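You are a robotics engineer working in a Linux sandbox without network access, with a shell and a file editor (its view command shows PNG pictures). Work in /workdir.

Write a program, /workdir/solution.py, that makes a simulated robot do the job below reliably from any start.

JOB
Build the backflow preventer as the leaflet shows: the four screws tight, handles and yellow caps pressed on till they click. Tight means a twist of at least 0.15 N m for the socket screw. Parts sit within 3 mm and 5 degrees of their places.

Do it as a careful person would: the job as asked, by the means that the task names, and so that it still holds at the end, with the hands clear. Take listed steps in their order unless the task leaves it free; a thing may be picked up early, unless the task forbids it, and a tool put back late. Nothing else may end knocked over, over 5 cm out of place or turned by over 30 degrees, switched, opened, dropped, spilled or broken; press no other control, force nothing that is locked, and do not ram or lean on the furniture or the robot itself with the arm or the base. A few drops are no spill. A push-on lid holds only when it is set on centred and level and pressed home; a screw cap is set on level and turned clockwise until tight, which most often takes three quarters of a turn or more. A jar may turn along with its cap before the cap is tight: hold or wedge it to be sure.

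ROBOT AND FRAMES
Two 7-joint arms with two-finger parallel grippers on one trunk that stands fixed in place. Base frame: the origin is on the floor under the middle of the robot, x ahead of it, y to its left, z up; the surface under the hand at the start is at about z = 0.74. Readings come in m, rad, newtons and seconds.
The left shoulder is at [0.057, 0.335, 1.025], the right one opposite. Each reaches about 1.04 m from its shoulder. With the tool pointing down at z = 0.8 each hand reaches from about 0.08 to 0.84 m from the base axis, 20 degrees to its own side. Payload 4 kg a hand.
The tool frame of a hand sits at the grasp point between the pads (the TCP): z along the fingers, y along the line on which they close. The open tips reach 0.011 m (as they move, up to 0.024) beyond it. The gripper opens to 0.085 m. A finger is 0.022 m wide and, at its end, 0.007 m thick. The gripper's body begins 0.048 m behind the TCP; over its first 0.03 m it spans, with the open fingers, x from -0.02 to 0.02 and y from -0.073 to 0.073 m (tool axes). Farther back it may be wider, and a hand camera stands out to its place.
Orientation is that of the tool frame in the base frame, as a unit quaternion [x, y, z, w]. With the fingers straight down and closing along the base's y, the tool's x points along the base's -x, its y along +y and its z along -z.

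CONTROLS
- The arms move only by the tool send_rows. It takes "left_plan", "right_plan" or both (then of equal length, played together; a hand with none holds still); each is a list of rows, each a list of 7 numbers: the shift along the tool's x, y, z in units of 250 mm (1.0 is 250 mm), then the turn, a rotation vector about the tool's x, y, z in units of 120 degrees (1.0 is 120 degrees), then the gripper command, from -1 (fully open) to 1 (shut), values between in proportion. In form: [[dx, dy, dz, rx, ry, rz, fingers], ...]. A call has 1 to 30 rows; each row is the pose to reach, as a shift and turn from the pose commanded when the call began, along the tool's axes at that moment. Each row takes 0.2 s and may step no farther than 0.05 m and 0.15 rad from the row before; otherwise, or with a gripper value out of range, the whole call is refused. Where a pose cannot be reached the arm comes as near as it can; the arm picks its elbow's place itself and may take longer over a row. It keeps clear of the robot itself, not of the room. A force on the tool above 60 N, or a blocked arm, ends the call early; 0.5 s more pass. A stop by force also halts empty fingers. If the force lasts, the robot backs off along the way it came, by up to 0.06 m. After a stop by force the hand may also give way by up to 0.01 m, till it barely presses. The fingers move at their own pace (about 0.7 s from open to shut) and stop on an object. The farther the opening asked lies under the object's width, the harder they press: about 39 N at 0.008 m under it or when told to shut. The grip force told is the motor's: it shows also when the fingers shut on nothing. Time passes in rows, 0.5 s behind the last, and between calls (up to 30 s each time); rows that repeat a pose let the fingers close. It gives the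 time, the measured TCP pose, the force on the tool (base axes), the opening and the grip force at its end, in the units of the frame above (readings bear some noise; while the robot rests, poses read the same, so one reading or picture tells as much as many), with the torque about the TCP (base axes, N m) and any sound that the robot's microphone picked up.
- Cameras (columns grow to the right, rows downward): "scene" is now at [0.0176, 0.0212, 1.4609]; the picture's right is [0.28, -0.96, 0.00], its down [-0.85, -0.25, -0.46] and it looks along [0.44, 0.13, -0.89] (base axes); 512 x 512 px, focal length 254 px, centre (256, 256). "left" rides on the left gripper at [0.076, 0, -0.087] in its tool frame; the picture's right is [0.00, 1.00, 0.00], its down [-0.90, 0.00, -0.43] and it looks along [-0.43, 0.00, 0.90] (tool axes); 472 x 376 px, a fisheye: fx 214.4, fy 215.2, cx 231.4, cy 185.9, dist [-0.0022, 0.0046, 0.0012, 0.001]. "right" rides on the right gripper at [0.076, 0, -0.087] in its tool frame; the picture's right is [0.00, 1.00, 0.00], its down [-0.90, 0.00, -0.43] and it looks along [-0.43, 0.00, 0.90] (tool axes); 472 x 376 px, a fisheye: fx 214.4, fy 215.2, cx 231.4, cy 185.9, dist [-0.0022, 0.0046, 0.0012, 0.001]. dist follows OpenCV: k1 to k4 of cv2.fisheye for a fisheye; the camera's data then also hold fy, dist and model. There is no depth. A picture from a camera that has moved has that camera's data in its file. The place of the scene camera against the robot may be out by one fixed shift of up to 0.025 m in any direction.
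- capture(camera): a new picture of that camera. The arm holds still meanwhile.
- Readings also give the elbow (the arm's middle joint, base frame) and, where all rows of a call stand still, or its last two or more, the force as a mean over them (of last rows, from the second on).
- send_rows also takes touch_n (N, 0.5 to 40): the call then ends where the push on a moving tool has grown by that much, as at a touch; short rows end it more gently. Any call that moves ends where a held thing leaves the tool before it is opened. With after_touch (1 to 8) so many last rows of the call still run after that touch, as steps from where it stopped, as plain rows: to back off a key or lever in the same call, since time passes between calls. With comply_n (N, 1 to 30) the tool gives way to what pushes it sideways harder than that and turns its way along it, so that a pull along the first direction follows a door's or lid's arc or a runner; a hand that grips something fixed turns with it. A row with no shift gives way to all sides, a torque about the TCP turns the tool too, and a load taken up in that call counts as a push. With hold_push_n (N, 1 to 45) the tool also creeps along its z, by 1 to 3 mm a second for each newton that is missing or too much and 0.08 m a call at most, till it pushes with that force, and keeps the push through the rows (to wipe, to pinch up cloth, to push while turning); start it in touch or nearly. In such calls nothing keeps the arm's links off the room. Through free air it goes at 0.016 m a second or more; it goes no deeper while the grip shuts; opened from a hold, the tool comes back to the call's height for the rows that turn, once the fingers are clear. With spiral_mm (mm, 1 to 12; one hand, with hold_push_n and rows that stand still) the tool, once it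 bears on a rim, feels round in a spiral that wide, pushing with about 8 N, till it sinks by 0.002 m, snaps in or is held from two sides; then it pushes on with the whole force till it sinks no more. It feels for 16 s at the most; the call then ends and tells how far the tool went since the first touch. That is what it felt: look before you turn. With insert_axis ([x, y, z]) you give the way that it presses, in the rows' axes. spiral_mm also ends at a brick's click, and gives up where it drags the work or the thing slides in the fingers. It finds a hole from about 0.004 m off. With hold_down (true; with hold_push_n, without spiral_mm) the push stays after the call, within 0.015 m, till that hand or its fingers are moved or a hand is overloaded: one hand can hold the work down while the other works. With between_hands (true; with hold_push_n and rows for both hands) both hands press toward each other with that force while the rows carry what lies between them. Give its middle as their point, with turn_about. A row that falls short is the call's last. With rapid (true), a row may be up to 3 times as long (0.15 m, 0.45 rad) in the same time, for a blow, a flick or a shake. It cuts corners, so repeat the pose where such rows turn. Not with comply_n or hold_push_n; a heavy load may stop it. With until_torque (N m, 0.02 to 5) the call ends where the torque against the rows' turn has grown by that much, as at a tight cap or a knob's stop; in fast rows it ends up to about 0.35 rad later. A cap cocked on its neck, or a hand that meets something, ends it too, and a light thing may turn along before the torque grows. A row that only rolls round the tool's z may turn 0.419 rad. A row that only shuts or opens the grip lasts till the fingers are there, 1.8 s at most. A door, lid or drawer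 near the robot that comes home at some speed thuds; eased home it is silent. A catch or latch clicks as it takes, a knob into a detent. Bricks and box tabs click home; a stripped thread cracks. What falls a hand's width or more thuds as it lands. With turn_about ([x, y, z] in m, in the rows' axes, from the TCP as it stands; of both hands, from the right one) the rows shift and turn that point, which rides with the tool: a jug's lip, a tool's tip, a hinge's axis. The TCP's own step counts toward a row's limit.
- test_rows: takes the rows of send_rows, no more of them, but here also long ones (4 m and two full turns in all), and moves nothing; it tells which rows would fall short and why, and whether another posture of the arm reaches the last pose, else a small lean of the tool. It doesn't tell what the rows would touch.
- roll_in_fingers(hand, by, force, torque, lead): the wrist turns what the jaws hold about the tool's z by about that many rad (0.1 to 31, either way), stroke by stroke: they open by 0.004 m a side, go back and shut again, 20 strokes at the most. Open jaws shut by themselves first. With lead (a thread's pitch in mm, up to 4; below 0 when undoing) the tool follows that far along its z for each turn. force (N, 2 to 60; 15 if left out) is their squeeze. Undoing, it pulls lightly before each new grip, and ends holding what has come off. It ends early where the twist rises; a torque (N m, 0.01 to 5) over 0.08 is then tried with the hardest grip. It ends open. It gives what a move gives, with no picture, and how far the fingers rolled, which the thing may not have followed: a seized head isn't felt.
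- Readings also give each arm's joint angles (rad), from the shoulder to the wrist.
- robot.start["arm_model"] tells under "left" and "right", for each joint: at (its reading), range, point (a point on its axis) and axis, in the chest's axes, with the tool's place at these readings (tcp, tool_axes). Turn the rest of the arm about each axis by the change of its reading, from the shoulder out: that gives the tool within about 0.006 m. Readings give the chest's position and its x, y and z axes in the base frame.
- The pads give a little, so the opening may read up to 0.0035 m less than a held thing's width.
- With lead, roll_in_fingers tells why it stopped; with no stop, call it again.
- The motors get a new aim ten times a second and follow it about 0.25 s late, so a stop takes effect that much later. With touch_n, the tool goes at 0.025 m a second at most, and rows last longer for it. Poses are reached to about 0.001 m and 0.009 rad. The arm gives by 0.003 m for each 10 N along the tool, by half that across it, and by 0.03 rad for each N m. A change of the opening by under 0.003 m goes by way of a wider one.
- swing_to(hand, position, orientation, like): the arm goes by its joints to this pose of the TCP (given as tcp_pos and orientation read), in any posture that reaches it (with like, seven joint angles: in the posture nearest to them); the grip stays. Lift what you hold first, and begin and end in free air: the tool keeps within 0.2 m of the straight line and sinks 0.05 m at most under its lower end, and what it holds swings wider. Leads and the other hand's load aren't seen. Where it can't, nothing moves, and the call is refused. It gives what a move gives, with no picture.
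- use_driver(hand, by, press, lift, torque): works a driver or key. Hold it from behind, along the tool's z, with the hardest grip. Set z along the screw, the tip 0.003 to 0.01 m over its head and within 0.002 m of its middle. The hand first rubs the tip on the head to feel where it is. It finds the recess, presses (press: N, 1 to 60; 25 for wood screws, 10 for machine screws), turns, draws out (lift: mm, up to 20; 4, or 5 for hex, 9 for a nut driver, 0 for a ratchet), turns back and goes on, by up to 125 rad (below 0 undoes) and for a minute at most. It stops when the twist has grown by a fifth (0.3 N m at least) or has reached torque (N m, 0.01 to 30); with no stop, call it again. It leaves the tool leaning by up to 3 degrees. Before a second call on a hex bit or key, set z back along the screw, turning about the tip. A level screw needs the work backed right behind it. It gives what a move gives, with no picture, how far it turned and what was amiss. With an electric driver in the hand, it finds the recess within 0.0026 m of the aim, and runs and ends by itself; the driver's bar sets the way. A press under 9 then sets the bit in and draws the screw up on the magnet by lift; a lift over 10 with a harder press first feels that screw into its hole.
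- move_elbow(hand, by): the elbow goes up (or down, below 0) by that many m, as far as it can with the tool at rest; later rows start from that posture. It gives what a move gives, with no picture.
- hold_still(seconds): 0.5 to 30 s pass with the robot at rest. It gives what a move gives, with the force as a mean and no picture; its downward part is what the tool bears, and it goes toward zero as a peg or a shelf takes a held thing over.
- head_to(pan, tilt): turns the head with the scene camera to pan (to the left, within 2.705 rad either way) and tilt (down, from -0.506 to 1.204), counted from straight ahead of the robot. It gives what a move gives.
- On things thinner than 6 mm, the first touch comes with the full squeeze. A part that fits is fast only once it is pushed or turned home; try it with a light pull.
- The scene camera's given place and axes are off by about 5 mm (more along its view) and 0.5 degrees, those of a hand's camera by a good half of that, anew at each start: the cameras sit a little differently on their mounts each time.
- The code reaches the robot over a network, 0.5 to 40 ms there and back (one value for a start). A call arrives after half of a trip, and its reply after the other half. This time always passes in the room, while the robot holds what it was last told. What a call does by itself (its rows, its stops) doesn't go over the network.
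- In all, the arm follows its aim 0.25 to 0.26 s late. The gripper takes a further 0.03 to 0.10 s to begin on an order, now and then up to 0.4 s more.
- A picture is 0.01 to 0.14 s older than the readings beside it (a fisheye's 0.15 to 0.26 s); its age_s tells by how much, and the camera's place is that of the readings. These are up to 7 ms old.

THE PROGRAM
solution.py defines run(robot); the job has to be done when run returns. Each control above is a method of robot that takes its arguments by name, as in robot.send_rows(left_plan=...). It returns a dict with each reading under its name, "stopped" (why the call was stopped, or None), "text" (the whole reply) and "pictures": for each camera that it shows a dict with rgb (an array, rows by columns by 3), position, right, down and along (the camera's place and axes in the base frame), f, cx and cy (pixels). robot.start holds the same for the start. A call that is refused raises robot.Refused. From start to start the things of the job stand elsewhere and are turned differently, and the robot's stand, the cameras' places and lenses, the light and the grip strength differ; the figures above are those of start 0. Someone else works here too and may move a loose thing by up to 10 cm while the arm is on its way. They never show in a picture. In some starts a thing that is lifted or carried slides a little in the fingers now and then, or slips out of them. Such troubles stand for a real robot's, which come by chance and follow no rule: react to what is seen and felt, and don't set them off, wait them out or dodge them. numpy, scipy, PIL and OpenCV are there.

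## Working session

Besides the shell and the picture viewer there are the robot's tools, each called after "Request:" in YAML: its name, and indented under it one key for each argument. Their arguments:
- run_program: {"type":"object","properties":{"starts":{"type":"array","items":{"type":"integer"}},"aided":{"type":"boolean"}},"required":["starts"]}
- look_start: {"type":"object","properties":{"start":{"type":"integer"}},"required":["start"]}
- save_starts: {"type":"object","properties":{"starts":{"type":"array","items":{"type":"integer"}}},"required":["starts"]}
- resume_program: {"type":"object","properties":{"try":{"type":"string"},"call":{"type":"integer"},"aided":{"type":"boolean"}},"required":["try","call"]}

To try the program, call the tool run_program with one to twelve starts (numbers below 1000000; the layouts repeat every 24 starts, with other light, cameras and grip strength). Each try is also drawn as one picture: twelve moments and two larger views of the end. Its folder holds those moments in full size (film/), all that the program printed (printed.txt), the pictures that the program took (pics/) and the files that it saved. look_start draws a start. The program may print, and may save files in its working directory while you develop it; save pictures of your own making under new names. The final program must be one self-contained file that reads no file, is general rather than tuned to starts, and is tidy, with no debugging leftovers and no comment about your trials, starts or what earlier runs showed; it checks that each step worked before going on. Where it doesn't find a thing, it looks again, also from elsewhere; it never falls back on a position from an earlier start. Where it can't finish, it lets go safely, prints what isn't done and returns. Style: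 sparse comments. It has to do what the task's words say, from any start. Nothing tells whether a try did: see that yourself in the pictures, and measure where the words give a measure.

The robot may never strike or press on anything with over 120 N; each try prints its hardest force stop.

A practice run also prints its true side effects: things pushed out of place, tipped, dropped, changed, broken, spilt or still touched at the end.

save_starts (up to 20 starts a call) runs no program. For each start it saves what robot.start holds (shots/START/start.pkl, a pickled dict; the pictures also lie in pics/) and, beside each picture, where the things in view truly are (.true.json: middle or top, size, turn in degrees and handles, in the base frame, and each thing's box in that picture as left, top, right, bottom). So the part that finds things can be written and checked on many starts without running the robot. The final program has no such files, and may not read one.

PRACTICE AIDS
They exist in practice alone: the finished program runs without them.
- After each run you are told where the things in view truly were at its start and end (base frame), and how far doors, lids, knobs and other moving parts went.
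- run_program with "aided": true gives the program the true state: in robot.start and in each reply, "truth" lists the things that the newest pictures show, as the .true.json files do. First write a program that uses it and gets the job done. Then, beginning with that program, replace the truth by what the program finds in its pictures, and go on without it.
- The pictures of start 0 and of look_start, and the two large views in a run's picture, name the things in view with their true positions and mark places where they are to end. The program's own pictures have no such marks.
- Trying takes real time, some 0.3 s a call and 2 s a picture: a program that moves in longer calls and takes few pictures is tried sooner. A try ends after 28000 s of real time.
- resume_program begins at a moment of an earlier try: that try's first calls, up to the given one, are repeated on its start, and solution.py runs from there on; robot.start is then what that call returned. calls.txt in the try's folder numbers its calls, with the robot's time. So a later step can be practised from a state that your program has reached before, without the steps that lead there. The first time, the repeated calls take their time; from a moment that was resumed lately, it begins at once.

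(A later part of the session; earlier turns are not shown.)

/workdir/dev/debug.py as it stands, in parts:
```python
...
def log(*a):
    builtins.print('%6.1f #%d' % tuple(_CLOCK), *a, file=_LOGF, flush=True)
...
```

```bash
cd /workdir && ls runs | tail -14 && mkdir -p v/src_027 && cp src/*.py v/src_027/ && cat dev/lg.sh && for s in 0 1; do echo "=== $s"; grep -v '    \. ' runs/027_start$s/log.txt | grep -v '   found\|   push' | cut -c1-260; done
```

```text
026_start33
026_start34
027_start0
027_start1
027_start10
027_start11
027_start2
027_start3
027_start4
027_start5
027_start6
027_start7
027_start8
027_start9
grep -v -E '^ *[0-9.]+ #[0-9]+     \.|found' runs/$1/log.txt | cut -c1-${2:-150}
=== 0
  18.0 #5 body 0.73 [472. 144. 800.]
  37.1 #21 flange 0.79 [495.5 141.  800. ]
  95.1 #56 calibrated [494.89 140.09 799.91] 0.01 [ 0.27 -0.45 -1.29 -5.29  1.45 -3.56] [-0.69  2.15 -5.38  4.79  0.81 -1.19]
  95.1 #56 ITEM seat* 11
  95.1 #56 PLAN seat right cost 4.6 tilt 0.00 w 31+14 [-285.4  -151.26  -60.  ] -> [  0. -21. -10.] tilt 0.00
 131.2 #59    close look 0.07 [-2.81  0.74] 0.0
 131.2 #59 TROUBLE the seat is not where it was
 160.2 #81 SIGHTING seat 0.78 [275.29  -3.61 750.33] [-0.01 -0.03  1.  ]
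 233.7 #99    sightings [('0.77/439.37', array([-220., -144.,  -60.]), '1.00'), ('0.16/346.75', array([-263., -113.,  -26.]), '-0.09'), ('0.14/417.34', array([-223., -109.,  -47.]), '-0.01')]
 233.7 #100 EXAMINED seat 4 (array([275.09,  -3.84, 749.75]), array([ 0., -0.,  1.])) TRUE {'centre': [0.275, -0.004, 0.75], 'size': [0.031, 0.031, 0.02], 'yaw': -178.0, 'tilt': 0, 'foot_top_z': [0.74, 0.76]}
 233.7 #100 SIGHTING seat 0.16 [ 447.32 -189.53  742.74] [0.01 0.07 1.  ]
 233.7 #100 SIGHTING seat 0.16 [254.06 140.95 749.77] [-0.18  0.38  0.91]
 233.7 #100 PLAN seat left cost 3.9 tilt 0.00 w 31+14 [-219.81 -143.91  -60.  ] -> [  0. -21. -10.] tilt 0.00
 269.0 #109 DROPPED seat [275.05  -3.28 873.1 ]
 269.7 #110 TROUBLE dropped
 291.9 #130 SIGHTING seat 0.82 [276.57  -4.73 749.78] [-0.01 -0.01  1.  ]
 361.8 #148    sightings [('0.74/401.70', array([-218., -145.,  -60.]), '1.00'), ('0.18/440.03', array([-219., -175.,  -45.]), '0.02'), ('0.15/370.11', array([-255., -119.,  -48.]), '1.00')]
 361.8 #149 EXAMINED seat 4 (array([276.48,  -4.97, 749.75]), array([ 0., -0.,  1.])) TRUE {'centre': [0.277, -0.005, 0.75], 'size': [0.031, 0.031, 0.02], 'yaw': -176.0, 'tilt': 0, 'foot_top_z': [0.74, 0.76]}
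 361.8 #149 SIGHTING seat 0.23 [ 328.26 -171.31  749.77] [-0.04  0.33  0.94]
 361.8 #149 SIGHTING seat 0.17 [ 447.14 -191.62  744.51] [ 0.01 -0.01  1.  ]
 361.8 #149 PLAN seat left cost 3.9 tilt 0.00 w 31+14 [-218.42 -145.04  -60.  ] -> [  0. -21. -10.] tilt 0.00
 405.5 #166    inspect seat 0.95 -0.1
 405.5 #166 DONE seat*
 405.5 #166 ITEM poppet* 12
 405.5 #166 PLAN poppet left cost 0.1 tilt 0.00 w 15+14 [-245.7  -251.01  -60.  ] -> [-0. 21. -2.] tilt 0.00
 416.8 #170    close look 0.81 [-0.07 -0.32] 0.0
 426.1 #176 DROPPED poppet [332.14 -19.09 884.9 ]
 426.8 #177 TROUBLE dropped
 447.7 #196 SIGHTING poppet 0.61 [257.26 -43.62 753.19] [ 0.02  0.01 -1.  ]
 518.5 #214    sightings [('0.75/413.18', array([-238., -183.,  -61.]), '1.00'), ('0.58/523.41', array([-249., -216.,  -43.]), '-0.32')]
 518.5 #215 EXAMINED poppet 4 (array([257.1, -43.6, 755.9]), array([ 0., -0.,  1.])) TRUE {'centre': [0.257, -0.044, 0.756], 'size': [0.026, 0.026, 0.032], 'yaw': 70.0, 'tilt': 0, 'foot_top_z': [0.74, 0.772]}
 518.5 #215 SIGHTING poppet 0.53 [233.71 -67.89 752.19] [-0.79  0.49 -0.36]
 518.5 #215 PLAN poppet left cost 0.1 tilt 0.00 w 15+14 [-237.8  -183.66  -60.  ] -> [  0. -21.  -2.] tilt 0.00
 564.1 #233    inspect poppet 0.56 -3.3
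 564.1 #233 DONE poppet*
 564.1 #233 ITEM seat* 16
 564.1 #233 PLAN seat right cost 6.3 tilt 0.15 w 31+14 [-48.37  61.7  -60.  ] -> [ -0.  21. -10.] tilt 0.15
 580.7 #239    close look 0.85 [ 0.43 -0.06] 0.0
 590.8 #245 DROPPED seat [490.12 166.35 855.4 ]
 591.5 #246 TROUBLE dropped
 618.6 #267 SIGHTING seat 0.22 [237.2  -60.65 753.34] [-0.16  0.96  0.22]
 690.3 #286    sightings [('0.19/533.51', array([-253., -191.,  -29.]), '0.99'), ('0.19/461.14', array([-251., -211.,  -62.]), '0.98'), ('0.18/465.65', array([-306., -175.,  -26.]), '0.08')]
 690.3 #287 EXAMINED seat 4 None TRUE {'centre': [0.495, 0.119, 0.8], 'size': [0.031, 0.031, 0.02], 'yaw': -145.0, 'tilt': 0, 'foot_top_z': [0.79, 0.81]}
 690.3 #287 SIGHTING seat 0.22 [ 320.18 -164.67  755.77] [-0.1  -0.98  0.16]
 736.5 #306    sightings [('0.18/382.68', array([-174., -317.,  -58.]), '0.99'), ('0.18/377.42', array([-170., -282.,  -61.]), '0.99'), ('0.16/384.60', array([-212., -316.,  -48.]), '1.00')]
 736.5 #307 EXAMINED seat 4 None TRUE {'centre': [0.495, 0.119, 0.8], 'size': [0.031, 0.031, 0.02], 'yaw': -145.0, 'tilt': 0, 'foot_top_z': [0.79, 0.81]}
 736.5 #307 SIGHTING seat 0.19 [ 333.71 -188.38  745.09] [ 0.06 -0.4   0.91]
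 784.8 #326    sightings [('0.29/435.90', array([-124., -350.,  -40.]), '0.07'), ('0.25/369.79', array([-161., -330.,  -66.]), '1.00'), ('0.21/378.92', array([-153., -365.,  -61.]), '1.00')]
 784.8 #327 EXAMINED seat 4 (array([ 370.86, -220.08,  760.89]), array([ 0.01, -1.  ,  0.07])) TRUE {'centre': [0.495, 0.119, 0.8], 'size': [0.031, 0.031, 0.02], 'yaw': -145.0, 'tilt': 0, 'foot_top_z': [0.79, 0.81]}
 784.8 #327 PLAN seat right cost 24.4 tilt 0.91 w 31+7 [-124.14 -350.43  -39.75] -> [-110.  -50.  -60.] tilt 0.60
 823.4 #335    gap 0.1
 826.9 #337 TROUBLE the fingers missed the seat
 853.2 #358 SIGHTING seat 0.29 [481.06 303.9  820.13] [-0.01  1.    0.  ]
 911.2 #376    sightings [('0.70/52.16', array([-19., 168., -43.]), '0.16'), ('0.19/508.74', array([  3., 149.,  14.]), '0.16')]
 911.2 #377 EXAMINED seat 4 (array([485.63, 307.91, 758.48]), array([ 0.98, -0.06,  0.16])) TRUE {'centre': [0.495, 0.119, 0.8], 'size': [0.031, 0.031, 0.02], 'yaw': -145.0, 'tilt': 0, 'foot_top_z': [0.79, 0.81]}
 911.2 #377 SIGHTING seat 0.15 [239.54   7.36 745.44] [0.09 0.12 0.99]
 911.2 #377 SIGHTING seat 0.14 [483.02 323.38 820.02] [ 0.01 -1.    0.01]
 911.2 #377 TROUBLE no hand can take a seat to its place
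 925.2 #380 GAVE UP seat* no hand can take a seat to its place
=== 1
  18.2 #5 body 0.72 [572.  92. 800.]
  36.5 #21 flange 0.77 [549.   93.5 800. ]
  93.3 #56 calibrated [544.86  90.41 800.43] 0.00 [ 2.54  4.31 -1.16  2.77  2.73  0.72] [ 0.09  2.74  3.49 -0.15  1.38  2.11]
  93.3 #56 ITEM seat* 18
  93.3 #56 PLAN seat right cost 3.4 tilt 0.00 w 31+14 [-137.39   96.89  -60.  ] -> [  0.  21. -10.] tilt 0.00
 129.6 #59    close look 0.80 [-0.35 -0.4 ] 0.0
 142.6 #69 DROPPED seat [544.94 111.65 820.  ]
 143.4 #70 TROUBLE dropped
 169.8 #91 SIGHTING seat 0.52 [544.88 114.55 805.06] [ 0.17 -0.97 -0.17]
 229.6 #109    sightings [('0.48/407.17', array([-2., 31.,  4.]), '-0.02'), ('0.45/131.66', array([-20., -18., -26.]), '-0.11'), ('0.17/473.31', array([-2., 51., 16.]), '-0.07')]
 229.6 #110 EXAMINED seat 4 (array([543.8 , 111.62, 803.97]), array([ 0.06, -1.  , -0.02])) TRUE {'centre': [0.545, 0.111, 0.807], 'size': [0.031, 0.031, 0.02], 'yaw': 13.0, 'tilt': 87, 'foot_top_z': [0.787, 0.828]}
 229.6 #110 SIGHTING seat 0.31 [ 300.24 -277.31  755.43] [ 0.76 -0.63  0.16]
 229.6 #110 SIGHTING seat 0.16 [543.18  89.38 826.05] [-0.1   0.99  0.04]
 229.6 #110 TROUBLE no hand can take a seat to its place
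 261.1 #129 SIGHTING seat 0.61 [544.89 112.94 806.15] [-0.15  0.99  0.09]
 321.1 #147    sightings [('0.40/384.39', array([-2., 34.,  4.]), '0.07'), ('0.28/120.74', array([-21., -13., -28.]), '-0.03'), ('0.18/468.49', array([-2., 50., 17.]), '-0.06')]
 321.1 #148 EXAMINED seat 4 (array([544.14, 114.78, 804.99]), array([ 0.09, -0.99,  0.07])) TRUE {'centre': [0.545, 0.111, 0.807], 'size': [0.031, 0.031, 0.02], 'yaw': 13.0, 'tilt': 87, 'foot_top_z': [0.787, 0.828]}
 321.1 #148 SIGHTING seat 0.37 [ 243.25 -162.5   758.21] [-0.91 -0.    0.41]
 321.1 #148 SIGHTING seat 0.35 [ 303.15 -274.76  750.47] [-0.75  0.65 -0.13]
 321.1 #148 TROUBLE no hand can take a seat to its place
 338.0 #151 GAVE UP seat* no hand can take a seat to its place
 338.0 #151 ITEM poppet* 7
 338.0 #151 PLAN poppet left cost 0.0 tilt 0.00 w 15+14 [-116.3    36.23  -60.  ] -> [  0. -21.  -2.] tilt 0.00
 348.6 #154    close look 0.80 [-0.26 -0.26] 0.0
 356.7 #160 DROPPED poppet [427.48 126.47 808.3 ]
 357.4 #161 TROUBLE dropped
 376.6 #180 SIGHTING poppet 0.60 [375.25  92.78 751.63] [-0.78 -0.53 -0.33]
 447.3 #198    sightings [('0.60/562.19', array([-157.,   10.,  -42.]), '-0.35')]
 447.3 #199 EXAMINED poppet 4 (array([375.1 ,  92.04, 752.49]), array([-0.79, -0.51, -0.35])) TRUE {'centre': [0.375, 0.092, 0.752], 'size': [0.026, 0.026, 0.032], 'yaw': -98.0, 'tilt': 109, 'foot_top_z': [0.731, 0.773]}
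 447.3 #199 TROUBLE no hand can take a poppet to its place
 482.1 #219 SIGHTING poppet 0.62 [375.32  92.86 752.4 ] [-0.78 -0.53 -0.34]
 552.5 #237    sightings [('0.57/563.96', array([-157.,   10.,  -42.]), '-0.33')]
 552.5 #238 EXAMINED poppet 4 (array([374.99,  92.05, 752.59]), array([-0.79, -0.52, -0.33])) TRUE {'centre': [0.375, 0.092, 0.752], 'size': [0.026, 0.026, 0.032], 'yaw': -98.0, 'tilt': 109, 'foot_top_z': [0.731, 0.773]}
 552.5 #238 TROUBLE no hand can take a poppet to its place
 569.2 #241 GAVE UP poppet* no hand can take a poppet to its place
 569.2 #241 ITEM seat* 4
 587.6 #258 SIGHTING seat 0.55 [544.57 113.83 805.47] [ 0.14 -0.98 -0.12]
 647.6 #276    sightings [('0.64/108.39', array([-19., -19., -33.]), '-0.11'), ('0.40/489.87', array([ 2., 11., 14.]), '-0.07'), ('0.16/470.55', array([-2., 51., 16.]), '-0.08')]
 647.6 #277 EXAMINED seat 4 (array([516.06,  71.79, 765.75]), array([-0.99,  0.  , -0.11])) TRUE {'centre': [0.545, 0.111, 0.807], 'size': [0.031, 0.031, 0.02], 'yaw': 13.0, 'tilt': 87, 'foot_top_z': [0.787, 0.828]}
 647.6 #277 SIGHTING seat 0.30 [ 301.21 -275.94  751.56] [ 0.75 -0.64  0.15]
 647.6 #277 SIGHTING seat 0.18 [539.67 128.52 826.8 ] [ 0.11 -0.99 -0.05]
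 647.6 #277 TROUBLE no hand can take a seat to its place
 678.5 #296 SIGHTING seat 0.44 [532.01 259.68 815.39] [ 0.11 -0.99  0.07]
 736.9 #314    sightings [('0.75/65.98', array([ -1., 131., -71.]), '-0.14'), ('0.40/299.94', array([ -6., 194., -23.]), '-0.08'), ('0.43/117.64', array([ -4., 141., -27.]), '0.17')]
 736.9 #315 EXAMINED seat 4 (array([534.36, 221.58, 728.01]), array([-0.99, -0.  , -0.14])) TRUE {'centre': [0.545, 0.111, 0.807], 'size': [0.031, 0.031, 0.02], 'yaw': 13.0, 'tilt': 87, 'foot_top_z': [0.787, 0.828]}
 736.9 #315 SIGHTING seat 0.38 [544.83 110.41 808.53] [-0.17 -0.13  0.98]
 736.9 #315 SIGHTING seat 0.24 [392.65 353.64 754.62] [-0.99  0.1   0.11]
 736.9 #315 TROUBLE no hand can take a seat to its place
 798.8 #334 SIGHTING seat 0.56 [545.07 113.03 806.32] [-0.14  0.99  0.05]
 858.8 #352    sightings [('0.61/108.77', array([-19., -18., -33.]), '-0.11'), ('0.40/441.15', array([-1., 35.,  6.]), '0.01'), ('0.15/469.43', array([-2., 51., 16.]), '-0.09')]
 858.8 #353 EXAMINED seat 4 (array([516.08,  72.18, 766.01]), array([-0.99, -0.01, -0.11])) TRUE {'centre': [0.545, 0.111, 0.807], 'size': [0.031, 0.031, 0.02], 'yaw': 13.0, 'tilt': 87, 'foot_top_z': [0.787, 0.828]}
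 858.8 #353 SIGHTING seat 0.34 [612.26 430.   737.53] [ 0.94 -0.2   0.26]
 858.8 #353 SIGHTING seat 0.20 [540.34 128.47 825.39] [ 0.11 -0.99 -0.02]
 858.8 #353 TROUBLE no hand can take a seat to its place
 873.1 #356 GAVE UP seat* no hand can take a seat to its place
```

```bash
cd /workdir && cat > dev/lg2.sh <<'EOF'
grep -v '    \. ' runs/$1/log.txt | grep -v '   found\|   push\| body \| flange \|calibrated\|   sightings' | sed -e "s/array(\[ */[/g" -e "s/\])/]/g" -e "s/'size': \[[^]]*\], //" -e "s/'foot_top_z.*//" -e "s/'centre': //" -e "s/  */ /g" -e "s/ #[0-9]*//" | cut -c1-${2:-170}
EOF
ls -la --time-style=full-iso runs/027_start8/ | head; for s in 2 3 4 5 9; do echo "=== $s"; bash dev/lg2.sh 027_start$s | awk '!/SIGHTING/ || !p {print} {p=/SIGHTING|EXAMINED/}' ; done
```

```text
total 55888
drwxr-xr-x  4 agent agent     4096 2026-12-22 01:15:08.790247535 +0000 .
drwxr-xr-x 78 agent agent     4096 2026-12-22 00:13:44.410071220 +0000 ..
-rw-r--r--  1 agent agent 55663884 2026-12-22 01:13:25.222242579 +0000 calls.pkl
-rw-r--r--  1 agent agent     9741 1970-01-01 00:00:00.000000000 +0000 calls.txt
drwxr-xr-x  2 agent agent     4096 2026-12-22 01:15:04.910247350 +0000 film
-rw-r--r--  1 agent agent  1337060 1970-01-01 00:00:00.000000000 +0000 film.png
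-rw-r--r--  1 agent agent    69729 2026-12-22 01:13:25.222242579 +0000 log.txt
drwxr-xr-x  2 agent agent    12288 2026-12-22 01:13:11.439819712 +0000 pics
-rw-r--r--  1 agent agent       45 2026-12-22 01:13:15.814242129 +0000 printed.txt
=== 2
 89.1 ITEM cap! None
 89.1 PLAN cap right cost 27.3 tilt 1.12 w 64+0 [-39.34 21.99 -60. ] -> None tilt 1.12
 134.4 close look 0.72 [0.07 0.17] 0.0
 183.2 EXAMINED cap 4 ([682.81, 33.98, 747.8 ], [0., -0., -1.]) TRUE {[0.683, 0.034, 0.748], 'yaw': 85.0, 'tilt': 0, 
 183.2 TROUBLE no hand can take a cap to its place
 236.3 SIGHTING cap 0.73 [682.81 34.14 746.94] [ 0.05 -0.01 -1. ]
 302.3 EXAMINED cap 4 ([683.1, 34.2, 747.8], [0., 0., -1.]) TRUE {[0.683, 0.034, 0.748], 'yaw': 85.0, 'tilt': 0, 
 302.3 TROUBLE no hand can take a cap to its place
 345.2 SIGHTING cap 0.75 [682.99 34.21 747.5 ] [ 0. -0.08 1. ]
 411.7 EXAMINED cap 4 ([682.94, 34.26, 747.8 ], [-0., 0., -1.]) TRUE {[0.683, 0.034, 0.748], 'yaw': 85.0, 'tilt': 0, 
 411.7 TROUBLE no hand can take a cap to its place
 435.3 GAVE UP cap! no hand can take a cap to its place
 435.3 ITEM handle* 17
 435.3 PLAN handle left cost 3.8 tilt 0.15 w 18+14 [-168.95 22.33 -60. ] -> [ 0. 130. -3.] tilt 0.15
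 452.3 close look 0.60 [ 0.06 -0.41] 0.6
 466.3 DROPPED handle [705.06 95.09 846.49]
 467.0 TROUBLE dropped
 492.5 SIGHTING handle 0.47 [640.19 69.03 748.68] [-0.63 -0.78 -0.03]
 561.3 EXAMINED handle 4 ([640.15, 69.07, 748.83], [0.68, 0.73, -0.01]) TRUE {[0.64, 0.069, 0.749], 'yaw': -42.0, 'tilt': 88, 
 561.3 TROUBLE no hand can take a handle to its place
 602.9 SIGHTING handle 0.49 [640.43 69.31 748.91] [0.65 0.76 0.04]
 671.9 EXAMINED handle 4 ([640.17, 69.14, 749.16], [0.67, 0.74, -0.02]) TRUE {[0.64, 0.069, 0.749], 'yaw': -42.0, 'tilt': 88, 
 671.9 TROUBLE no hand can take a handle to its place
 691.2 GAVE UP handle* no hand can take a handle to its place
=== 3
 92.7 ITEM seat None
 92.7 PLAN seat right cost 3.4 tilt 0.00 w 31+14 [-204.86 87.1 -60. ] -> [ 0. -21. -10.] tilt 0.00
 128.9 close look 0.80 [-0.42 -0.34] 0.0
 150.4 inspect seat 0.88 -0.4
 150.4 DONE seat
 150.4 ITEM poppet* 16
 150.4 PLAN poppet right cost 0.1 tilt 0.00 w 15+14 [-134.92 92.79 -60. ] -> [ 0. -21. -2.] tilt 0.00
 159.0 close look 0.00 [0. 0.] 0.0
 159.0 TROUBLE the poppet is not where it was
 185.3 SIGHTING poppet 0.55 [380.77 172.09 754.72] [-0. -0.01 -1. ]
 254.1 EXAMINED poppet 4 ([381.06, 171.77, 755.9 ], [0., 0., -1.]) TRUE {[0.381, 0.172, 0.756], 'yaw': 122.0, 'tilt': 0, 
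 254.1 TROUBLE no hand can take a poppet to its place
 290.0 SIGHTING poppet 0.62 [381.29 171.84 756.42] [-0. -0.04 1. ]
 358.4 EXAMINED poppet 4 ([381.12, 171.91, 755.9 ], [0., -0., -1.]) TRUE {[0.381, 0.172, 0.756], 'yaw': 122.0, 'tilt': 0, 
 358.4 TROUBLE no hand can take a poppet to its place
 373.2 GAVE UP poppet* no hand can take a poppet to its place
 373.2 ITEM seat* 19
 373.2 PLAN seat left cost 5.6 tilt 0.15 w 31+14 [-136.52 -76.83 -60. ] -> [ 0. 21. -10.] tilt 0.15
 385.8 close look 0.83 [-0.19 0.45] 0.0
 396.6 DROPPED seat [593.69 111.52 826.71]
 397.3 TROUBLE dropped
 417.8 SIGHTING seat 0.70 [595.35 111.39 808.25] [-0.7 -0.69 0.17]
 476.5 EXAMINED seat 4 ([597.36, 109.68, 816.84], [-0.76, -0.65, 0.08]) TRUE {[0.595, 0.111, 0.807], 'yaw': 131.0, 'tilt': 100, 
 476.5 PLAN seat left cost 14.7 tilt 0.91 w 31+14 [ 9.8 25.93 16.11] -> [-135. 75. -60.] tilt 0.59
 528.8 PLAN seat left cost 3.5 tilt 0.00 w 31+14 [-135. 75. -60.] -> [ 0. 21. -10.] tilt 0.00
 537.6 close look 0.26 [-3.13 0.92] 0.0
 577.2 in hand seat [-4.5 1.2 -2.97] match 0.62 worth 0.59 still 0.15
 577.2 SLID
 577.2 TROUBLE the seat has slid in the fingers
 594.1 PLAN seat left cost 3.5 tilt 0.00 w 31+14 [-138.13 75.91 -60. ] -> [ 0. 21. -10.] tilt 0.00
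 600.6 close look 0.84 [ 0.63 -0.76] 0.0
 620.2 inspect seat 0.95 -0.0
 620.2 DONE seat*
=== 4
 96.2 ITEM cap* 15
 96.2 PLAN cap right cost 0.2 tilt 0.00 w 16+14 [-215.92 67.34 -60. ] -> [-50. 0. -3.] tilt 0.00
 132.9 close look 0.65 [0.28 0.06] 0.0
 141.9 DROPPED cap [493.85 89.3 819.6 ]
 142.6 TROUBLE dropped
 168.4 SIGHTING cap 0.62 [494.14 86.89 812.19] [-0.07 -0.45 0.89]
 229.5 EXAMINED cap 4 ([494.28, 86.02, 809.75], [-0.03, -0.34, 0.94]) TRUE {[0.494, 0.086, 0.811], 'yaw': 22.0, 'tilt': 30, 
 229.5 PLAN cap left cost 2.8 tilt 0.35 w 16+14 [-50.35 -1.36 2.42] -> [-135. -50. -60.] tilt 0.00
 293.4 PLAN cap left cost 0.3 tilt 0.00 w 16+14 [ -57.03 -109.13 -60. ] -> [-50. 0. -3.] tilt 0.00
 306.4 close look 0.75 [0.53 0.38] 0.0
 331.7 DONE cap*
 331.7 ITEM handle* 17
 331.7 PLAN handle left cost 1.4 tilt 0.00 w 18+14 [-157.13 18.5 -60. ] -> [ 0. -130. -3.] tilt 0.00
 340.2 close look 0.64 [ 0.28 -0.13] -0.1
 349.9 DROPPED handle [492.05 9.74 835.8 ]
 350.6 TROUBLE dropped
 370.4 SIGHTING handle 0.53 [469.93 -11.06 749.57] [-1. -0.05 0.02]
 441.9 EXAMINED handle 4 ([470.47, -11.24, 750.91], [-1. , -0.06, -0.04]) TRUE {[0.471, -0.011, 0.749], 'yaw': -86.0, 'tilt': 88, 
 441.9 PLAN handle left cost 51.0 tilt 0.43 w 53+14 [ -65.09 -100.77 -48.74] -> [-85. -75. -60.] tilt 1.18
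 482.6 contact [-1. 0. 3.2] [-0.11 0.05 -0.03] [ 11.88 -32.66 -38.29]
 484.4 TROUBLE something is in the hand's way
 510.0 SIGHTING handle 0.50 [469.95 -11.32 750.11] [1. 0.03 0.01]
 581.4 EXAMINED handle 4 ([470.39, -11.23, 750.89], [-1. , -0.05, -0.04]) TRUE {[0.471, -0.011, 0.749], 'yaw': -86.0, 'tilt': 88, 
 581.4 PLAN handle left cost 51.1 tilt 0.43 w 53+14 [ -65.16 -100.84 -48.76] -> [-85. -75. -60.] tilt 1.18
 625.0 TROUBLE something is in the hand's way
 631.0 GAVE UP handle* something is in the hand's way
=== 5
 93.6 ITEM handle* 11
 93.6 PLAN handle left cost 0.6 tilt 0.00 w 18+14 [-180.77 -37.86 -60. ] -> [ 0. 130. -3.] tilt 0.00
 130.0 close look 0.61 [-0.26 0.19] -0.3
 138.6 DROPPED handle [457.87 -56.33 838.5 ]
 139.4 TROUBLE dropped
 165.1 SIGHTING handle 0.63 [421.34 -88.32 749.33] [-0.01 -0.02 1. ]
 233.2 EXAMINED handle 4 ([420.84, -88.35, 749.15], [0., -0., 1.]) TRUE {[0.421, -0.088, 0.749], 'yaw': -6.0, 'tilt': 0, 
 233.2 PLAN handle right cost 0.6 tilt 0.00 w 18+14 [-174.1 -28.59 -60. ] -> [ 0. -130. -3.] tilt 0.00
 290.6 DONE handle*
 290.6 ITEM cap* 12
 290.6 PLAN cap right cost 0.4 tilt 0.00 w 16+14 [-92.09 68.26 -60. ] -> [ 0. -90. -3.] tilt 0.00
 301.9 close look 0.67 [-0.03 0.21] 0.0
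 312.2 DROPPED cap [562.91 -96.11 840. ]
 313.0 TROUBLE dropped
 334.6 SIGHTING cap 0.48 [438.33 30.55 744.15] [ 0.22 -0.35 0.91]
 404.4 EXAMINED cap 4 ([438.47, 28.64, 747.8 ], [-0., -0., -1.]) TRUE {[0.438, 0.029, 0.748], 'yaw': 110.0, 'tilt': 90, 
 404.4 TROUBLE no hand can take a cap to its place
 444.3 SIGHTING cap 0.44 [438.23 29.7 747.26] [ 0.1 -0.13 0.99]
 514.2 EXAMINED cap 4 ([438.41, 28.92, 747.8 ], [-0., -0., -1.]) TRUE {[0.438, 0.029, 0.748], 'yaw': 110.0, 'tilt': 90, 
 514.2 TROUBLE no hand can take a cap to its place
 534.1 GAVE UP cap* no hand can take a cap to its place
 534.1 ITEM cap* 12
 554.3 SIGHTING cap 0.44 [439.75 29.07 749.09] [-0.01 0.33 -0.94]
 624.6 EXAMINED cap 4 ([437.86, 29.31, 746.01], [-0.22, 0.97, -0.07]) TRUE {[0.438, 0.029, 0.748], 'yaw': 110.0, 'tilt': 90, 
 624.6 TROUBLE no hand can take a cap to its place
 658.7 SIGHTING cap 0.47 [438.39 30.99 744.79] [-0.32 0.84 0.44]
 728.0 EXAMINED cap 4 ([438.39, 28.15, 747.8 ], [0., 0., 1.]) TRUE {[0.438, 0.029, 0.748], 'yaw': 110.0, 'tilt': 90, 
 728.0 PLAN cap right cost 0.4 tilt 0.00 w 16+14 [-156.47 87.89 -60. ] -> [ 0. -90. -3.] tilt 0.00
 756.7 DROPPED cap [531.07 -78.74 840.1 ]
 757.4 TROUBLE dropped
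 779.0 SIGHTING cap 0.18 [ 582.55 -171.65 792.99] [ 0.03 -0.16 0.99]
 842.2 EXAMINED cap 4 ([595.29, -150.15, 793.06], [-0.03, -0.18, 0.98]) TRUE {[0.576, 0.074, 0.748], 'yaw': -63.0, 'tilt': 90, 
 842.2 TROUBLE no hand can take a cap to its place
 863.9 GAVE UP cap* no hand can take a cap to its place
=== 9
 93.3 ITEM cap! None
 93.3 PLAN cap left cost 33.4 tilt 0.80 w 64+0 [-36.04 -15.65 -60. ] -> None tilt 0.80
 133.4 close look: hidden
 182.3 EXAMINED cap 4 ([558.6 , -75.95, 747.8 ], [0., -0., -1.]) TRUE {[0.559, -0.075, 0.748], 'yaw': 64.0, 'tilt': 0, 
 182.3 PLAN cap left cost 49.1 tilt 0.80 w 64+0 [-36.63 -16.14 -44.4 ] -> None tilt 0.80
 293.7 EXAMINED cap 4 ([557.51, -107.19, 747.8 ], [0., -0., -1.]) TRUE {[0.558, -0.107, 0.748], 'yaw': 66.0, 'tilt': 0, 
 293.7 TROUBLE no hand can take a cap to its place
 349.2 SIGHTING cap 0.65 [ 557.97 -106.96 747.62] [0.03 0.02 1. ]
 414.3 EXAMINED cap 4 ([557.56, -107.03, 747.8 ], [0., 0., -1.]) TRUE {[0.558, -0.107, 0.748], 'yaw': 66.0, 'tilt': 0, 
 414.3 TROUBLE no hand can take a cap to its place
 466.2 SIGHTING cap 0.64 [ 558.45 -106.8 747.55] [-0.04 -0.02 1. ]
 533.0 EXAMINED cap 4 ([557.65, -107.14, 747.8 ], [0., 0., -1.]) TRUE {[0.558, -0.107, 0.748], 'yaw': 66.0, 'tilt': 0, 
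 533.0 TROUBLE no hand can take a cap to its place
 565.4 GAVE UP cap! no hand can take a cap to its place
 565.4 ITEM handle* 16
 565.4 PLAN handle left cost 2.9 tilt 0.00 w 18+14 [-239.98 -232.11 -60. ] -> [ -0. 130. -3.] tilt 0.00
 583.0 close look 0.60 [-0.98 0.5 ] -0.9
 592.9 DROPPED handle [ 459.64 -130.14 841.7 ]
 593.6 TROUBLE dropped
 619.1 SIGHTING handle 0.56 [ 429.86 -173.68 749.5 ] [-0.01 -0.03 1. ]
 683.7 EXAMINED handle 4 ([429.5 , -173.52, 749.15], [-0., 0., 1.]) TRUE {[0.429, -0.174, 0.749], 'yaw': 151.0, 'tilt': 0, 
 683.7 PLAN handle right cost 1.2 tilt 0.00 w 18+14 [-165.77 -113.66 -60. ] -> [ 0. -130. -3.] tilt 0.00
 738.9 DONE handle*
```

```bash
cd /workdir && for s in 6 7 8 10 11; do echo "=== $s"; bash dev/lg2.sh 027_start$s | awk '!/SIGHTING/ || !p {print} {p=/SIGHTING|EXAMINED/}' | head -42; done
```

```text
=== 6
 95.3 ITEM gasket* 20
 95.3 PLAN gasket right cost 6.6 tilt 0.00 w 56+14 [-134.19 204.97 -42. ] -> [0. 0. 0.] tilt 0.00
 132.7 close look 0.81 [-0.35 -0.18] 0.2
 144.8 DROPPED gasket [495.38 90.22 842.2 ]
 145.5 TROUBLE dropped
 178.8 SIGHTING gasket 0.79 [482.97 84.44 801.02] [-0.01 0.01 1. ]
 243.8 EXAMINED gasket 4 ([483.18, 84.14, 801.95], [-0.01, 0. , 1. ]) TRUE {[0.483, 0.084, 0.801], 'yaw': -101.0, 'tilt': 0, 
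 243.8 TROUBLE no hand can take a gasket to its place
 290.9 SIGHTING gasket 0.78 [482.99 84.4 801.18] [-0.01 0.01 1. ]
 355.5 EXAMINED gasket 4 ([483.38, 84.18, 801.62], [-0., 0., 1.]) TRUE {[0.483, 0.084, 0.801], 'yaw': -101.0, 'tilt': 0, 
 355.5 TROUBLE no hand can take a gasket to its place
 387.1 GAVE UP gasket* no hand can take a gasket to its place
 387.1 ITEM cover* 14
 387.1 PLAN cover right cost 1.4 tilt 0.00 w 56+14 [-217.82 191.39 -60. ] -> [0. 0. 3.] tilt 0.00
 401.8 close look 0.32 [-0.17 -0.51] 0.2
 412.0 DROPPED cover [456.77 123.92 850.1 ]
 412.7 TROUBLE dropped
 439.4 SIGHTING cover 0.64 [345.46 199.25 754.8 ] [-0.03 0.02 1. ]
 508.0 EXAMINED cover 4 ([345.7 , 198.96, 755.5 ], [-0., 0., 1.]) TRUE {[0.346, 0.199, 0.756], 'yaw': -119.0, 'tilt': 0, 
 508.0 PLAN cover right cost 1.3 tilt 0.00 w 56+14 [-149. 108.84 -60. ] -> [0. 0. 3.] tilt 0.00
 568.3 inspect cover 0.56 -0.1
 568.3 DONE cover*
 568.3 ITEM screw* 15
 568.3 PLAN screw right cost 0.0 tilt 0.00 w 13+14 [-177.19 -18.07 -60. ] -> [-18. -58. -1.] tilt 0.00
 582.2 close look 0.45 [-0.27 0.16] 0.0
 592.9 DROPPED screw [479.43 30.81 850.4 ]
 593.6 TROUBLE dropped
 619.9 SIGHTING screw 0.58 [464.99 32.7 819.02] [0.17 0.05 0.98]
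 679.3 EXAMINED screw 4 ([464.58, 33.11, 819.46], [0.21, 0.04, 0.98]) TRUE {[0.464, 0.033, 0.82], 'yaw': 105.0, 'tilt': 15, 
 679.3 PLAN screw left cost 1.2 tilt 0.21 w 13+14 [-33.65 -57.67 3.34] -> [ 18. -58. -1.] tilt 0.00
 725.1 inspect screw 0.61 3.8
 752.6 EXAMINED screw 4 ([512.37, 32.28, 815.89], [0.02, -0.01, 1. ]) TRUE {[0.513, 0.032, 0.816], 'yaw': 30.0, 'tilt': 0, 
 752.6 DONE screw*
=== 7
 94.5 ITEM gasket None
 94.5 PLAN gasket right cost 7.8 tilt 0.15 w 56+14 [-136.94 127.84 -42. ] -> [0. 0. 0.] tilt 0.15
 131.2 close look 0.75 [-0.59 -0.43] -0.2
 153.1 inspect gasket 0.77 2.2
 153.1 DONE gasket
 153.1 ITEM cover* 15
 153.1 PLAN cover right cost 2.4 tilt 0.15 w 56+14 [-233.1 204.26 -60. ] -> [0. 0. 3.] tilt 0.15
 162.0 close look 0.27 [ 0.15 -0.56] -0.1
 172.4 DROPPED cover [506.43 214.14 843.9 ]
 173.1 TROUBLE dropped
 202.2 SIGHTING cover 0.30 [463.16 255.23 759.68] [ 0.04 -0.02 1. ]
 269.7 EXAMINED cover 4 ([463.7 , 252.02, 774.18], [0.01, 0.01, 1. ]) TRUE {[0.464, 0.252, 0.774], 'yaw': -80.0, 'tilt': 0, 
 269.7 PLAN cover left cost 5.9 tilt 0.01 w 56+14 [-131.62 111.7 -41.32] -> [0. 0. 3.] tilt 0.00
 329.2 inspect cover 0.73 -0.1
 329.2 DONE cover*
 329.2 ITEM screw* 8
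 329.2 PLAN screw left cost 0.2 tilt 0.00 w 13+14 [-68.36 45.69 -60. ] -> [-18. 58. -1.] tilt 0.00
 342.6 close look 0.55 [ 0.08 -0.22] 0.0
 351.1 DROPPED screw [526.48 185.62 841.5 ]
 351.9 TROUBLE dropped
 372.3 SIGHTING screw 0.41 [617.19 197.46 800.73] [-0.11 0.1 0.99]
 432.9 EXAMINED screw 4 ([602.14, 202.36, 750.58], [0.98, -0.08, -0.2 ]) TRUE {[0.525, 0.183, 0.756], 'yaw': 32.0, 'tilt': 0, 
 432.9 TROUBLE no hand can take a screw to its place
 475.5 SIGHTING screw 0.41 [617.2 81.62 800.4 ] [-0.12 0.05 0.99]
 536.8 EXAMINED screw 4 ([590.62, 17.96, 736.06], [-1. , -0.04, -0.08]) TRUE {[0.549, 0.077, 0.756], 'yaw': -45.0, 'tilt': 0, 
 536.8 TROUBLE no hand can take a screw to its place
 586.0 GAVE UP screw* no hand can take a screw to its place
 586.0 ITEM screw* 7
 605.4 SIGHTING screw 0.39 [617.41 198.82 800.79] [-0.15 0.05 0.99]
 666.7 EXAMINED screw 4 ([593.4 , 255.99, 770.21], [-1. , 0.01, -0.07]) TRUE {[0.525, 0.183, 0.756], 'yaw': 32.0, 'tilt': 0, 
 666.7 TROUBLE no hand can take a screw to its place
 702.1 SIGHTING screw 0.42 [575.55 199.53 801.8 ] [-0.01 -0.02 1. ]
 762.9 EXAMINED screw 4 ([525.59, 184.34, 756.5 ], [0., -0., 1.]) TRUE {[0.525, 0.183, 0.756], 'yaw': 32.0, 'tilt': 0, 
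 762.9 PLAN screw left cost 0.3 tilt 0.00 w 13+14 [-99.8 20.61 -60. ] -> [-18. 58. -1.] tilt 0.00
 790.0 close look 0.58 [-0.22 -0.36] 0.0
 799.0 DROPPED screw [496.5 159.85 825. ]
 799.7 TROUBLE dropped
 818.9 SIGHTING screw 0.38 [617.76 196.48 801.15] [-0.15 0.15 0.98]
 880.1 EXAMINED screw 4 None TRUE {[0.525, 0.183, 0.756], 'yaw': 32.0, 'tilt': 0, 
 923.7 EXAMINED screw 4 ([596.1 , 25.97, 750.83], [0.95, -0.03, -0.32]) TRUE {[0.549, 0.077, 0.756], 'yaw': -45.0, 'tilt': 0, 
 923.7 TROUBLE no hand can take a screw to its place
 941.6 GAVE UP screw* no hand can take a screw to its place
=== 8
 96.3 ITEM gasket* 10
 96.3 PLAN gasket right cost 6.6 tilt 0.00 w 56+14 [-133.4 201.35 -42. ] -> [0. 0. 0.] tilt 0.00
 133.4 close look 0.82 [-0.34 -0.1 ] -0.2
 143.8 DROPPED gasket [452.2 181.58 866.3 ]
 144.5 TROUBLE dropped
 170.9 SIGHTING gasket 0.81 [370.91 230.99 757.09] [-0.08 -0.01 1. ]
 241.0 EXAMINED gasket 4 ([370.89, 230.77, 757.68], [-0.08, -0. , 1. ]) TRUE {[0.371, 0.231, 0.758], 'yaw': -89.0, 'tilt': 5, 
 241.0 PLAN gasket right cost 24.7 tilt 0.50 w 0+0 [-174.03 190.8 -43.92] -> None tilt 0.50
 330.6 EXAMINED gasket 4 ([370.26, 227.37, 758.92], [-0.08, -0.01, 1. ]) TRUE {[0.37, 0.228, 0.758], 'yaw': -89.0, 'tilt': 5, 
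 330.6 PLAN gasket right cost 24.4 tilt 0.50 w 0+0 [-174.65 187.41 -42.67] -> None tilt 0.50
 420.1 EXAMINED gasket 4 ([370.19, 226.92, 758.88], [-0.08, -0. , 1. ]) TRUE {[0.37, 0.227, 0.758], 'yaw': -89.0, 'tilt': 5, 
 420.1 PLAN gasket right cost 24.4 tilt 0.50 w 0+0 [-174.73 186.95 -42.72] -> None tilt 0.50
 501.1 EXAMINED gasket 4 ([370.37, 226.44, 758.67], [-0.08, -0.01, 1. ]) TRUE {[0.37, 0.226, 0.758], 'yaw': -89.0, 'tilt': 5, 
 501.1 PLAN gasket right cost 24.4 tilt 0.50 w 0+0 [-174.55 186.48 -42.92] -> None tilt 0.50
 582.9 EXAMINED gasket 4 ([370.44, 224.5 , 758.84], [-0.08, -0.01, 1. ]) TRUE {[0.371, 0.224, 0.758], 'yaw': -89.0, 'tilt': 5, 
 582.9 PLAN gasket right cost 24.4 tilt 0.50 w 0+0 [-174.47 184.53 -42.75] -> None tilt 0.50
 670.9 EXAMINED gasket 4 ([370.6 , 224.49, 758.69], [-0.08, -0.01, 1. ]) TRUE {[0.371, 0.224, 0.758], 'yaw': -89.0, 'tilt': 5, 
 670.9 PLAN gasket right cost 24.4 tilt 0.50 w 0+0 [-174.32 184.53 -42.9 ] -> None tilt 0.50
 760.5 EXAMINED gasket 4 ([371. , 222.01, 758.9 ], [-0.08, -0. , 1. ]) TRUE {[0.371, 0.222, 0.758], 'yaw': -89.0, 'tilt': 5, 
 760.5 TROUBLE a gasket could not be fitted
 781.0 PLAN gasket right cost 24.4 tilt 0.50 w 0+0 [-173.92 182.04 -42.7 ] -> None tilt 0.50
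 843.5 EXAMINED gasket 4 ([371.12, 221.86, 758.67], [-0.08, -0.01, 1. ]) TRUE {[0.371, 0.222, 0.758], 'yaw': -89.0, 'tilt': 5, 
 843.5 PLAN gasket right cost 24.4 tilt 0.50 w 0+0 [-173.8 181.89 -42.92] -> None tilt 0.50
 926.7 EXAMINED gasket 4 ([371.15, 221.94, 758.68], [-0.08, -0.01, 1. ]) TRUE {[0.371, 0.222, 0.758], 'yaw': -89.0, 'tilt': 5, 
 926.7 PLAN gasket right cost 24.4 tilt 0.50 w 0+0 [-173.76 181.97 -42.92] -> None tilt 0.50
1013.0 EXAMINED gasket 4 ([371.37, 220.81, 758.87], [-0.08, -0.01, 1. ]) TRUE {[0.371, 0.221, 0.758], 'yaw': -89.0, 'tilt': 5, 
1013.0 PLAN gasket right cost 24.4 tilt 0.50 w 0+0 [-173.55 180.85 -42.72] -> None tilt 0.50
1099.1 EXAMINED gasket 4 ([371.51, 220.72, 758.71], [-0.08, -0.01, 1. ]) TRUE {[0.371, 0.221, 0.758], 'yaw': -89.0, 'tilt': 5, 
1099.1 PLAN gasket right cost 24.4 tilt 0.50 w 0+0 [-173.4 180.75 -42.89] -> None tilt 0.50
1183.4 EXAMINED gasket 4 ([371.74, 219.06, 758.92], [-0.08, -0.01, 1. ]) TRUE {[0.372, 0.219, 0.758], 'yaw': -89.0, 'tilt': 5, 
1183.4 PLAN gasket right cost 24.4 tilt 0.50 w 0+0 [-173.17 179.1 -42.68] -> None tilt 0.50
1268.8 EXAMINED gasket 4 ([371.71, 219.22, 758.85], [-0.08, -0.01, 1. ]) TRUE {[0.372, 0.219, 0.758], 'yaw': -89.0, 'tilt': 5, 
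1268.8 TROUBLE a gasket could not be fitted
1293.2 GAVE UP gasket* a gasket could not be fitted
=== 10
 95.0 ITEM gasket None
 95.0 PLAN gasket right cost 6.6 tilt 0.00 w 56+14 [-129.71 132.37 -42. ] -> [0. 0. 0.] tilt 0.00
 131.9 close look 0.84 [ 0.03 -0.11] -0.0
 154.8 inspect gasket 0.77 0.2
 154.8 DONE gasket
 154.8 ITEM cover None
 154.8 PLAN cover right cost 0.9 tilt 0.00 w 56+14 [-240.31 202.96 -60. ] -> [0. 0. 3.] tilt 0.00
 163.7 close look 0.31 [ 0.06 -0.8 ] -0.0
 187.1 inspect cover 0.65 0.0
 187.1 DONE cover
 187.1 ITEM screw* 5
 187.1 PLAN screw right cost 0.4 tilt 0.00 w 13+14 [-245.89 -33.86 -60. ] -> [-18. -58. -1.] tilt 0.00
 199.5 close look 0.60 [-0.15 -0.14] 0.0
 206.8 DROPPED screw [248.47 5.58 787.1 ]
 207.5 TROUBLE dropped
 235.3 SIGHTING screw 0.65 [508.45 74.27 803.35] [ 0.95 -0.01 0.3 ]
 296.3 EXAMINED screw 4 ([506.94, 79.97, 806.19], [1. , 0.04, -0.04]) TRUE {[0.315, -0.108, 0.756], 'yaw': -60.0, 'tilt': 0, 
 296.3 TROUBLE no hand can take a screw to its place
 332.7 SIGHTING screw 0.29 [463.7 81.95 851.29] [0.03 0.02 1. ]
 385.4 EXAMINED screw 4 ([506.78, 76.25, 806.16], [1. , -0.02, -0.07]) TRUE {[0.249, 0.005, 0.756], 'yaw': -49.0, 'tilt': 0, 
 385.4 TROUBLE no hand can take a screw to its place
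 403.2 GAVE UP screw* no hand can take a screw to its place
 403.2 ITEM screw* 5
 421.0 SIGHTING screw 0.74 [509.5 60.64 800.02] [0.97 0.02 0.25]
 485.2 EXAMINED screw 4 ([468.68, 83.81, 782.76], [-0. , -0.21, -0.98]) TRUE {[0.315, -0.108, 0.756], 'yaw': -60.0, 'tilt': 0, 
 485.2 TROUBLE no hand can take a screw to its place
 528.4 SIGHTING screw 0.42 [482.96 95.69 803.04] [-0.21 0.23 0.95]
 590.0 EXAMINED screw 4 ([507.7 , 38.17, 804.2 ], [1. , 0. , 0.09]) TRUE {[0.249, 0.005, 0.756], 'yaw': -49.0, 'tilt': 0, 
 590.0 TROUBLE no hand can take a screw to its place
 626.2 SIGHTING screw 0.77 [511.14 36.68 792.18] [-0.97 0.01 -0.23]
 689.1 EXAMINED screw 4 ([507.7 , -2.04, 783.58], [1. , -0.02, 0.04]) TRUE {[0.315, -0.108, 0.756], 'yaw': -60.0, 'tilt': 0, 
 689.1 TROUBLE no hand can take a screw to its place
 706.5 GAVE UP screw* no hand can take a screw to its place
=== 11
 93.9 ITEM gasket None
 93.9 PLAN gasket left cost 8.0 tilt 0.00 w 56+14 [-119.32 228.87 -42. ] -> [0. 0. 0.] tilt 0.00
 136.3 close look 0.76 [-1.09 -0.52] -0.1
 162.7 inspect gasket 0.68 0.0
 162.7 DONE gasket
 162.7 ITEM cover None
 162.7 PLAN cover left cost 2.0 tilt 0.00 w 56+14 [-227.14 196.14 -60. ] -> [0. 0. 3.] tilt 0.00
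 174.8 close look 0.40 [-1.27 -1.7 ] -0.2
 200.5 inspect cover 0.56 -0.6
 200.5 DONE cover
 200.5 ITEM screw* 14
 200.5 PLAN screw left cost 0.3 tilt 0.00 w 13+14 [-139.37 -74.86 -60. ] -> [18. 58. -1.] tilt 0.00
 212.9 close look 0.55 [0.62 0.26] 0.0
 222.6 DROPPED screw [656.86 149.6 851.9 ]
 223.3 TROUBLE dropped
 242.6 SIGHTING screw 0.77 [711.95 146.49 785.88] [-0.97 0. -0.22]
 300.1 EXAMINED screw 4 ([685.28, 89.09, 753.94], [-1. , -0.02, -0.04]) TRUE {[0.643, 0.197, 0.756], 'yaw': -17.0, 'tilt': 0, 
 300.1 TROUBLE no hand can take a screw to its place
 335.8 SIGHTING screw 0.75 [710.69 147.84 791.96] [-0.98 0. -0.21]
 395.8 EXAMINED screw 4 ([685.03, 90.59, 762.91], [-1. , -0.01, -0.05]) TRUE {[0.643, 0.197, 0.756], 'yaw': -17.0, 'tilt': 0, 
 395.8 TROUBLE no hand can take a screw to its place
 411.9 GAVE UP screw* no hand can take a screw to its place
 411.9 ITEM screw* 7
 431.1 SIGHTING screw 0.74 [709.13 183.97 799.8 ] [0.97 0. 0.24]
 492.0 EXAMINED screw 4 ([687.54, 215.35, 771.84], [-0.99, -0.02, 0.11]) TRUE {[0.643, 0.197, 0.756], 'yaw': -17.0, 'tilt': 0, 
 492.0 TROUBLE no hand can take a screw to its place
 528.5 SIGHTING screw 0.82 [710.88 144.12 789.29] [-0.98 -0.01 -0.22]
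 585.8 EXAMINED screw 4 ([716.54, 82.96, 802.03], [-0.24, 0.03, 0.97]) TRUE {[0.643, 0.197, 0.756], 'yaw': -17.0, 'tilt': 0, 
 585.8 TROUBLE no hand can take a screw to its place
 620.3 SIGHTING screw 0.73 [716.11 144.26 769.67] [-0.97 0.02 -0.23]
 680.8 EXAMINED screw 4 ([679.37, 84.9 , 804.3 ], [-0.08, -0.11, 0.99]) TRUE {[0.643, 0.197, 0.756], 'yaw': -17.0, 'tilt': 0, 
 680.8 TROUBLE no hand can take a screw to its place
 703.4 GAVE UP screw* no hand can take a screw to its place
```

```bash
cd /workdir && for d in runs/02[0-6]_start*; do grep -H -B0 'slipped out\|left the tool' $d/log.txt 2>/dev/null | grep -v '^.*TROUBLE' | sed -e 's/  */ /g' -e 's/q \[[^]]*\]//' -e 's/runs\///' -e 's/\/log.txt//' | cut -c1-190; done | head -40; grep -c . runs/026_start*/log.txt | head -0; grep -H 'TROUBLE' runs/026_start*/log.txt | sed -e 's/  */ /g' -e 's/runs\///' -e 's/\/log.txt//' | cut -c1-120 | head -60
```

```text
022_start9: 644.4 #448 . send_rows r 1 [ 575.2 -118.8 834. ] gap 22.4 grip 0.0 F [-0.7, -1.3, 0.2] T [-0.01, -0.02, 0.02]  stopped in row 1 (right hand): the held thing left the tool; the co
--
022_start9:<run_path>.Failed: the right arm was stopped: stopped in row 1 (right hand): the held thing left the tool; the commanded pose is now the measured one
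026_start15:1329.9 #643 . send_rows l 4 [530.8 -65.9 991.5] gap 0.0 grip 19.1 F [0.3, 0.3, -1.1] T [0.03, 0.04, -0.01]  stopped in row 4 (left hand): the held thing left the tool; the comman
026_start15:1329.9 #643 GAVE UP the left arm was stopped: stopped in row 4 (left hand): the held thing left the tool; the commanded pose is now the measured one
026_start16: 360.9 #206 . send_rows l 7 [540.9 65.8 832.8] gap 0.1 grip 33.2 F [0.5, -0.9, 0.2] T [-0.02, -0.01, -0.02]  stopped in row 7 (left hand): the held thing left the tool; the comma
026_start17:1324.7 #666 . send_rows l 9 [546. 182.7 921. ] gap 0.0 grip 25.0 F [0.0, 0.7, -0.4] T [0.0, 0.02, 0.02]  heard: thud | stopped in row 9 (left hand): the held thing left the tool;
026_start21: 305.9 #171 . send_rows r 6 [496. 37.4 873.3] gap 0.0 grip 31.1 F [-0.2, 0.8, -0.7] T [-0.02, -0.01, -0.01]  stopped in row 5 (right hand): the held thing left the tool; the comm
026_start23:1054.9 #475 . send_rows l 8 [580.2 259.8 918.7] gap 0.1 grip 32.4 F [-0.5, 0.2, 0.2] T [-0.07, -0.02, 0.0]  stopped in row 2 (left hand): the held thing left the tool; the comman
026_start24: 310.4 #172 . send_rows r 3 [495. 138.7 864.7] gap 0.0 grip 24.0 F [-0.2, 0.0, 0.9] T [-0.05, 0.0, 0.0]  stopped in row 1 (right hand): the held thing left the tool; the commande
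026_start24: 310.4 #172 GAVE UP the right arm was stopped: stopped in row 1 (right hand): the held thing left the tool; the commanded pose is now the measured one
--
026_start24:1066.8 #485 . send_rows l 4 [478.9 196.2 986.5] gap 0.0 grip 28.3 F [-1.0, -1.0, 0.8] T [-0.03, -0.1, -0.03]  stopped in row 4 (left hand): the held thing left the tool; the comm
--
026_start24:1071.5 #488 GAVE UP the key slipped out
026_start12:1188.4 #552 TROUBLE the cap does not go in
026_start12:1263.5 #601 TROUBLE the cap does not go in
026_start13: 238.7 #131 TROUBLE the fingers missed the poppet
026_start15:1429.1 #710 TROUBLE the handle does not go in
026_start15:1509.5 #762 TROUBLE the handle does not go in
026_start15:1586.6 #811 TROUBLE the handle does not go in
026_start15:1670.3 #866 TROUBLE the handle does not go in
026_start15:1743.9 #916 TROUBLE the cap does not go in
026_start15:1825.7 #963 TROUBLE the cap does not go in
026_start15:1905.4 #1012 TROUBLE the cap does not go in
026_start15:1988.9 #1063 TROUBLE the cap does not go in
026_start16: 360.9 #206 TROUBLE the left arm was stopped: stopped in row 7 (left hand): the held thing left the tool; th
026_start16: 426.9 #249 TROUBLE no screw was found
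026_start16: 446.1 #267 TROUBLE no screw was found
026_start16: 492.6 #284 TROUBLE no hand can take a screw to its place
026_start17:1324.7 #666 TROUBLE the left arm was stopped: stopped in row 9 (left hand): the held thing left the tool; th
026_start17:1393.2 #710 TROUBLE the cap does not go in
026_start17:1470.5 #760 TROUBLE the cap does not go in
026_start17:1560.9 #820 TROUBLE no cap was found
026_start21: 305.9 #171 TROUBLE the right arm was stopped: stopped in row 5 (right hand): the held thing left the tool; 
026_start21: 307.1 #172 TROUBLE no cover was found
026_start21: 327.1 #189 TROUBLE no cover was found
026_start21: 374.6 #206 TROUBLE no cover was found
026_start21:1238.7 #600 TROUBLE the cap does not go in
026_start23:1054.9 #475 TROUBLE the left arm was stopped: stopped in row 2 (left hand): the held thing left the tool; th
026_start23:1157.5 #522 TROUBLE no handle was found
026_start23:1216.0 #544 TROUBLE the handle is not where it was
026_start23:1238.5 #562 TROUBLE no handle was found
026_start24: 309.7 #171 TROUBLE the cover slipped out
026_start24:1134.0 #526 TROUBLE the left arm was stopped: stopped in row 6 (left hand): the arm was blocked (hand on som
026_start24:1164.6 #544 TROUBLE the left arm was stopped: stopped in row 6 (left hand): the arm was blocked (hand on som
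026_start24:1194.4 #561 TROUBLE the left arm was stopped: stopped in row 6 (left hand): the arm was blocked (hand on som
026_start24:1224.8 #578 TROUBLE the left arm was stopped: stopped in row 6 (left hand): the arm was blocked (hand on som
026_start24:1334.1 #645 TROUBLE the right arm was stopped: stopped in row 9 (right hand): the arm was blocked (hand on s
026_start24:1361.1 #656 TROUBLE the cap is not where it was
026_start24:1379.1 #673 TROUBLE no cap was found
026_start26: 212.7 #98 TROUBLE the fingers missed the seat
026_start33:1317.4 #618 TROUBLE no hand can take a cap to its place
026_start33:1345.4 #619 TROUBLE no hand can take a cap to its place
026_start33:1345.4 #619 TROUBLE no hand can take a cap to its place
026_start33:1345.4 #619 TROUBLE no hand can take a cap to its place
026_start34: 455.0 #264 TROUBLE something is in the fingers' way
026_start34: 462.6 #267 TROUBLE the right arm fell short
```

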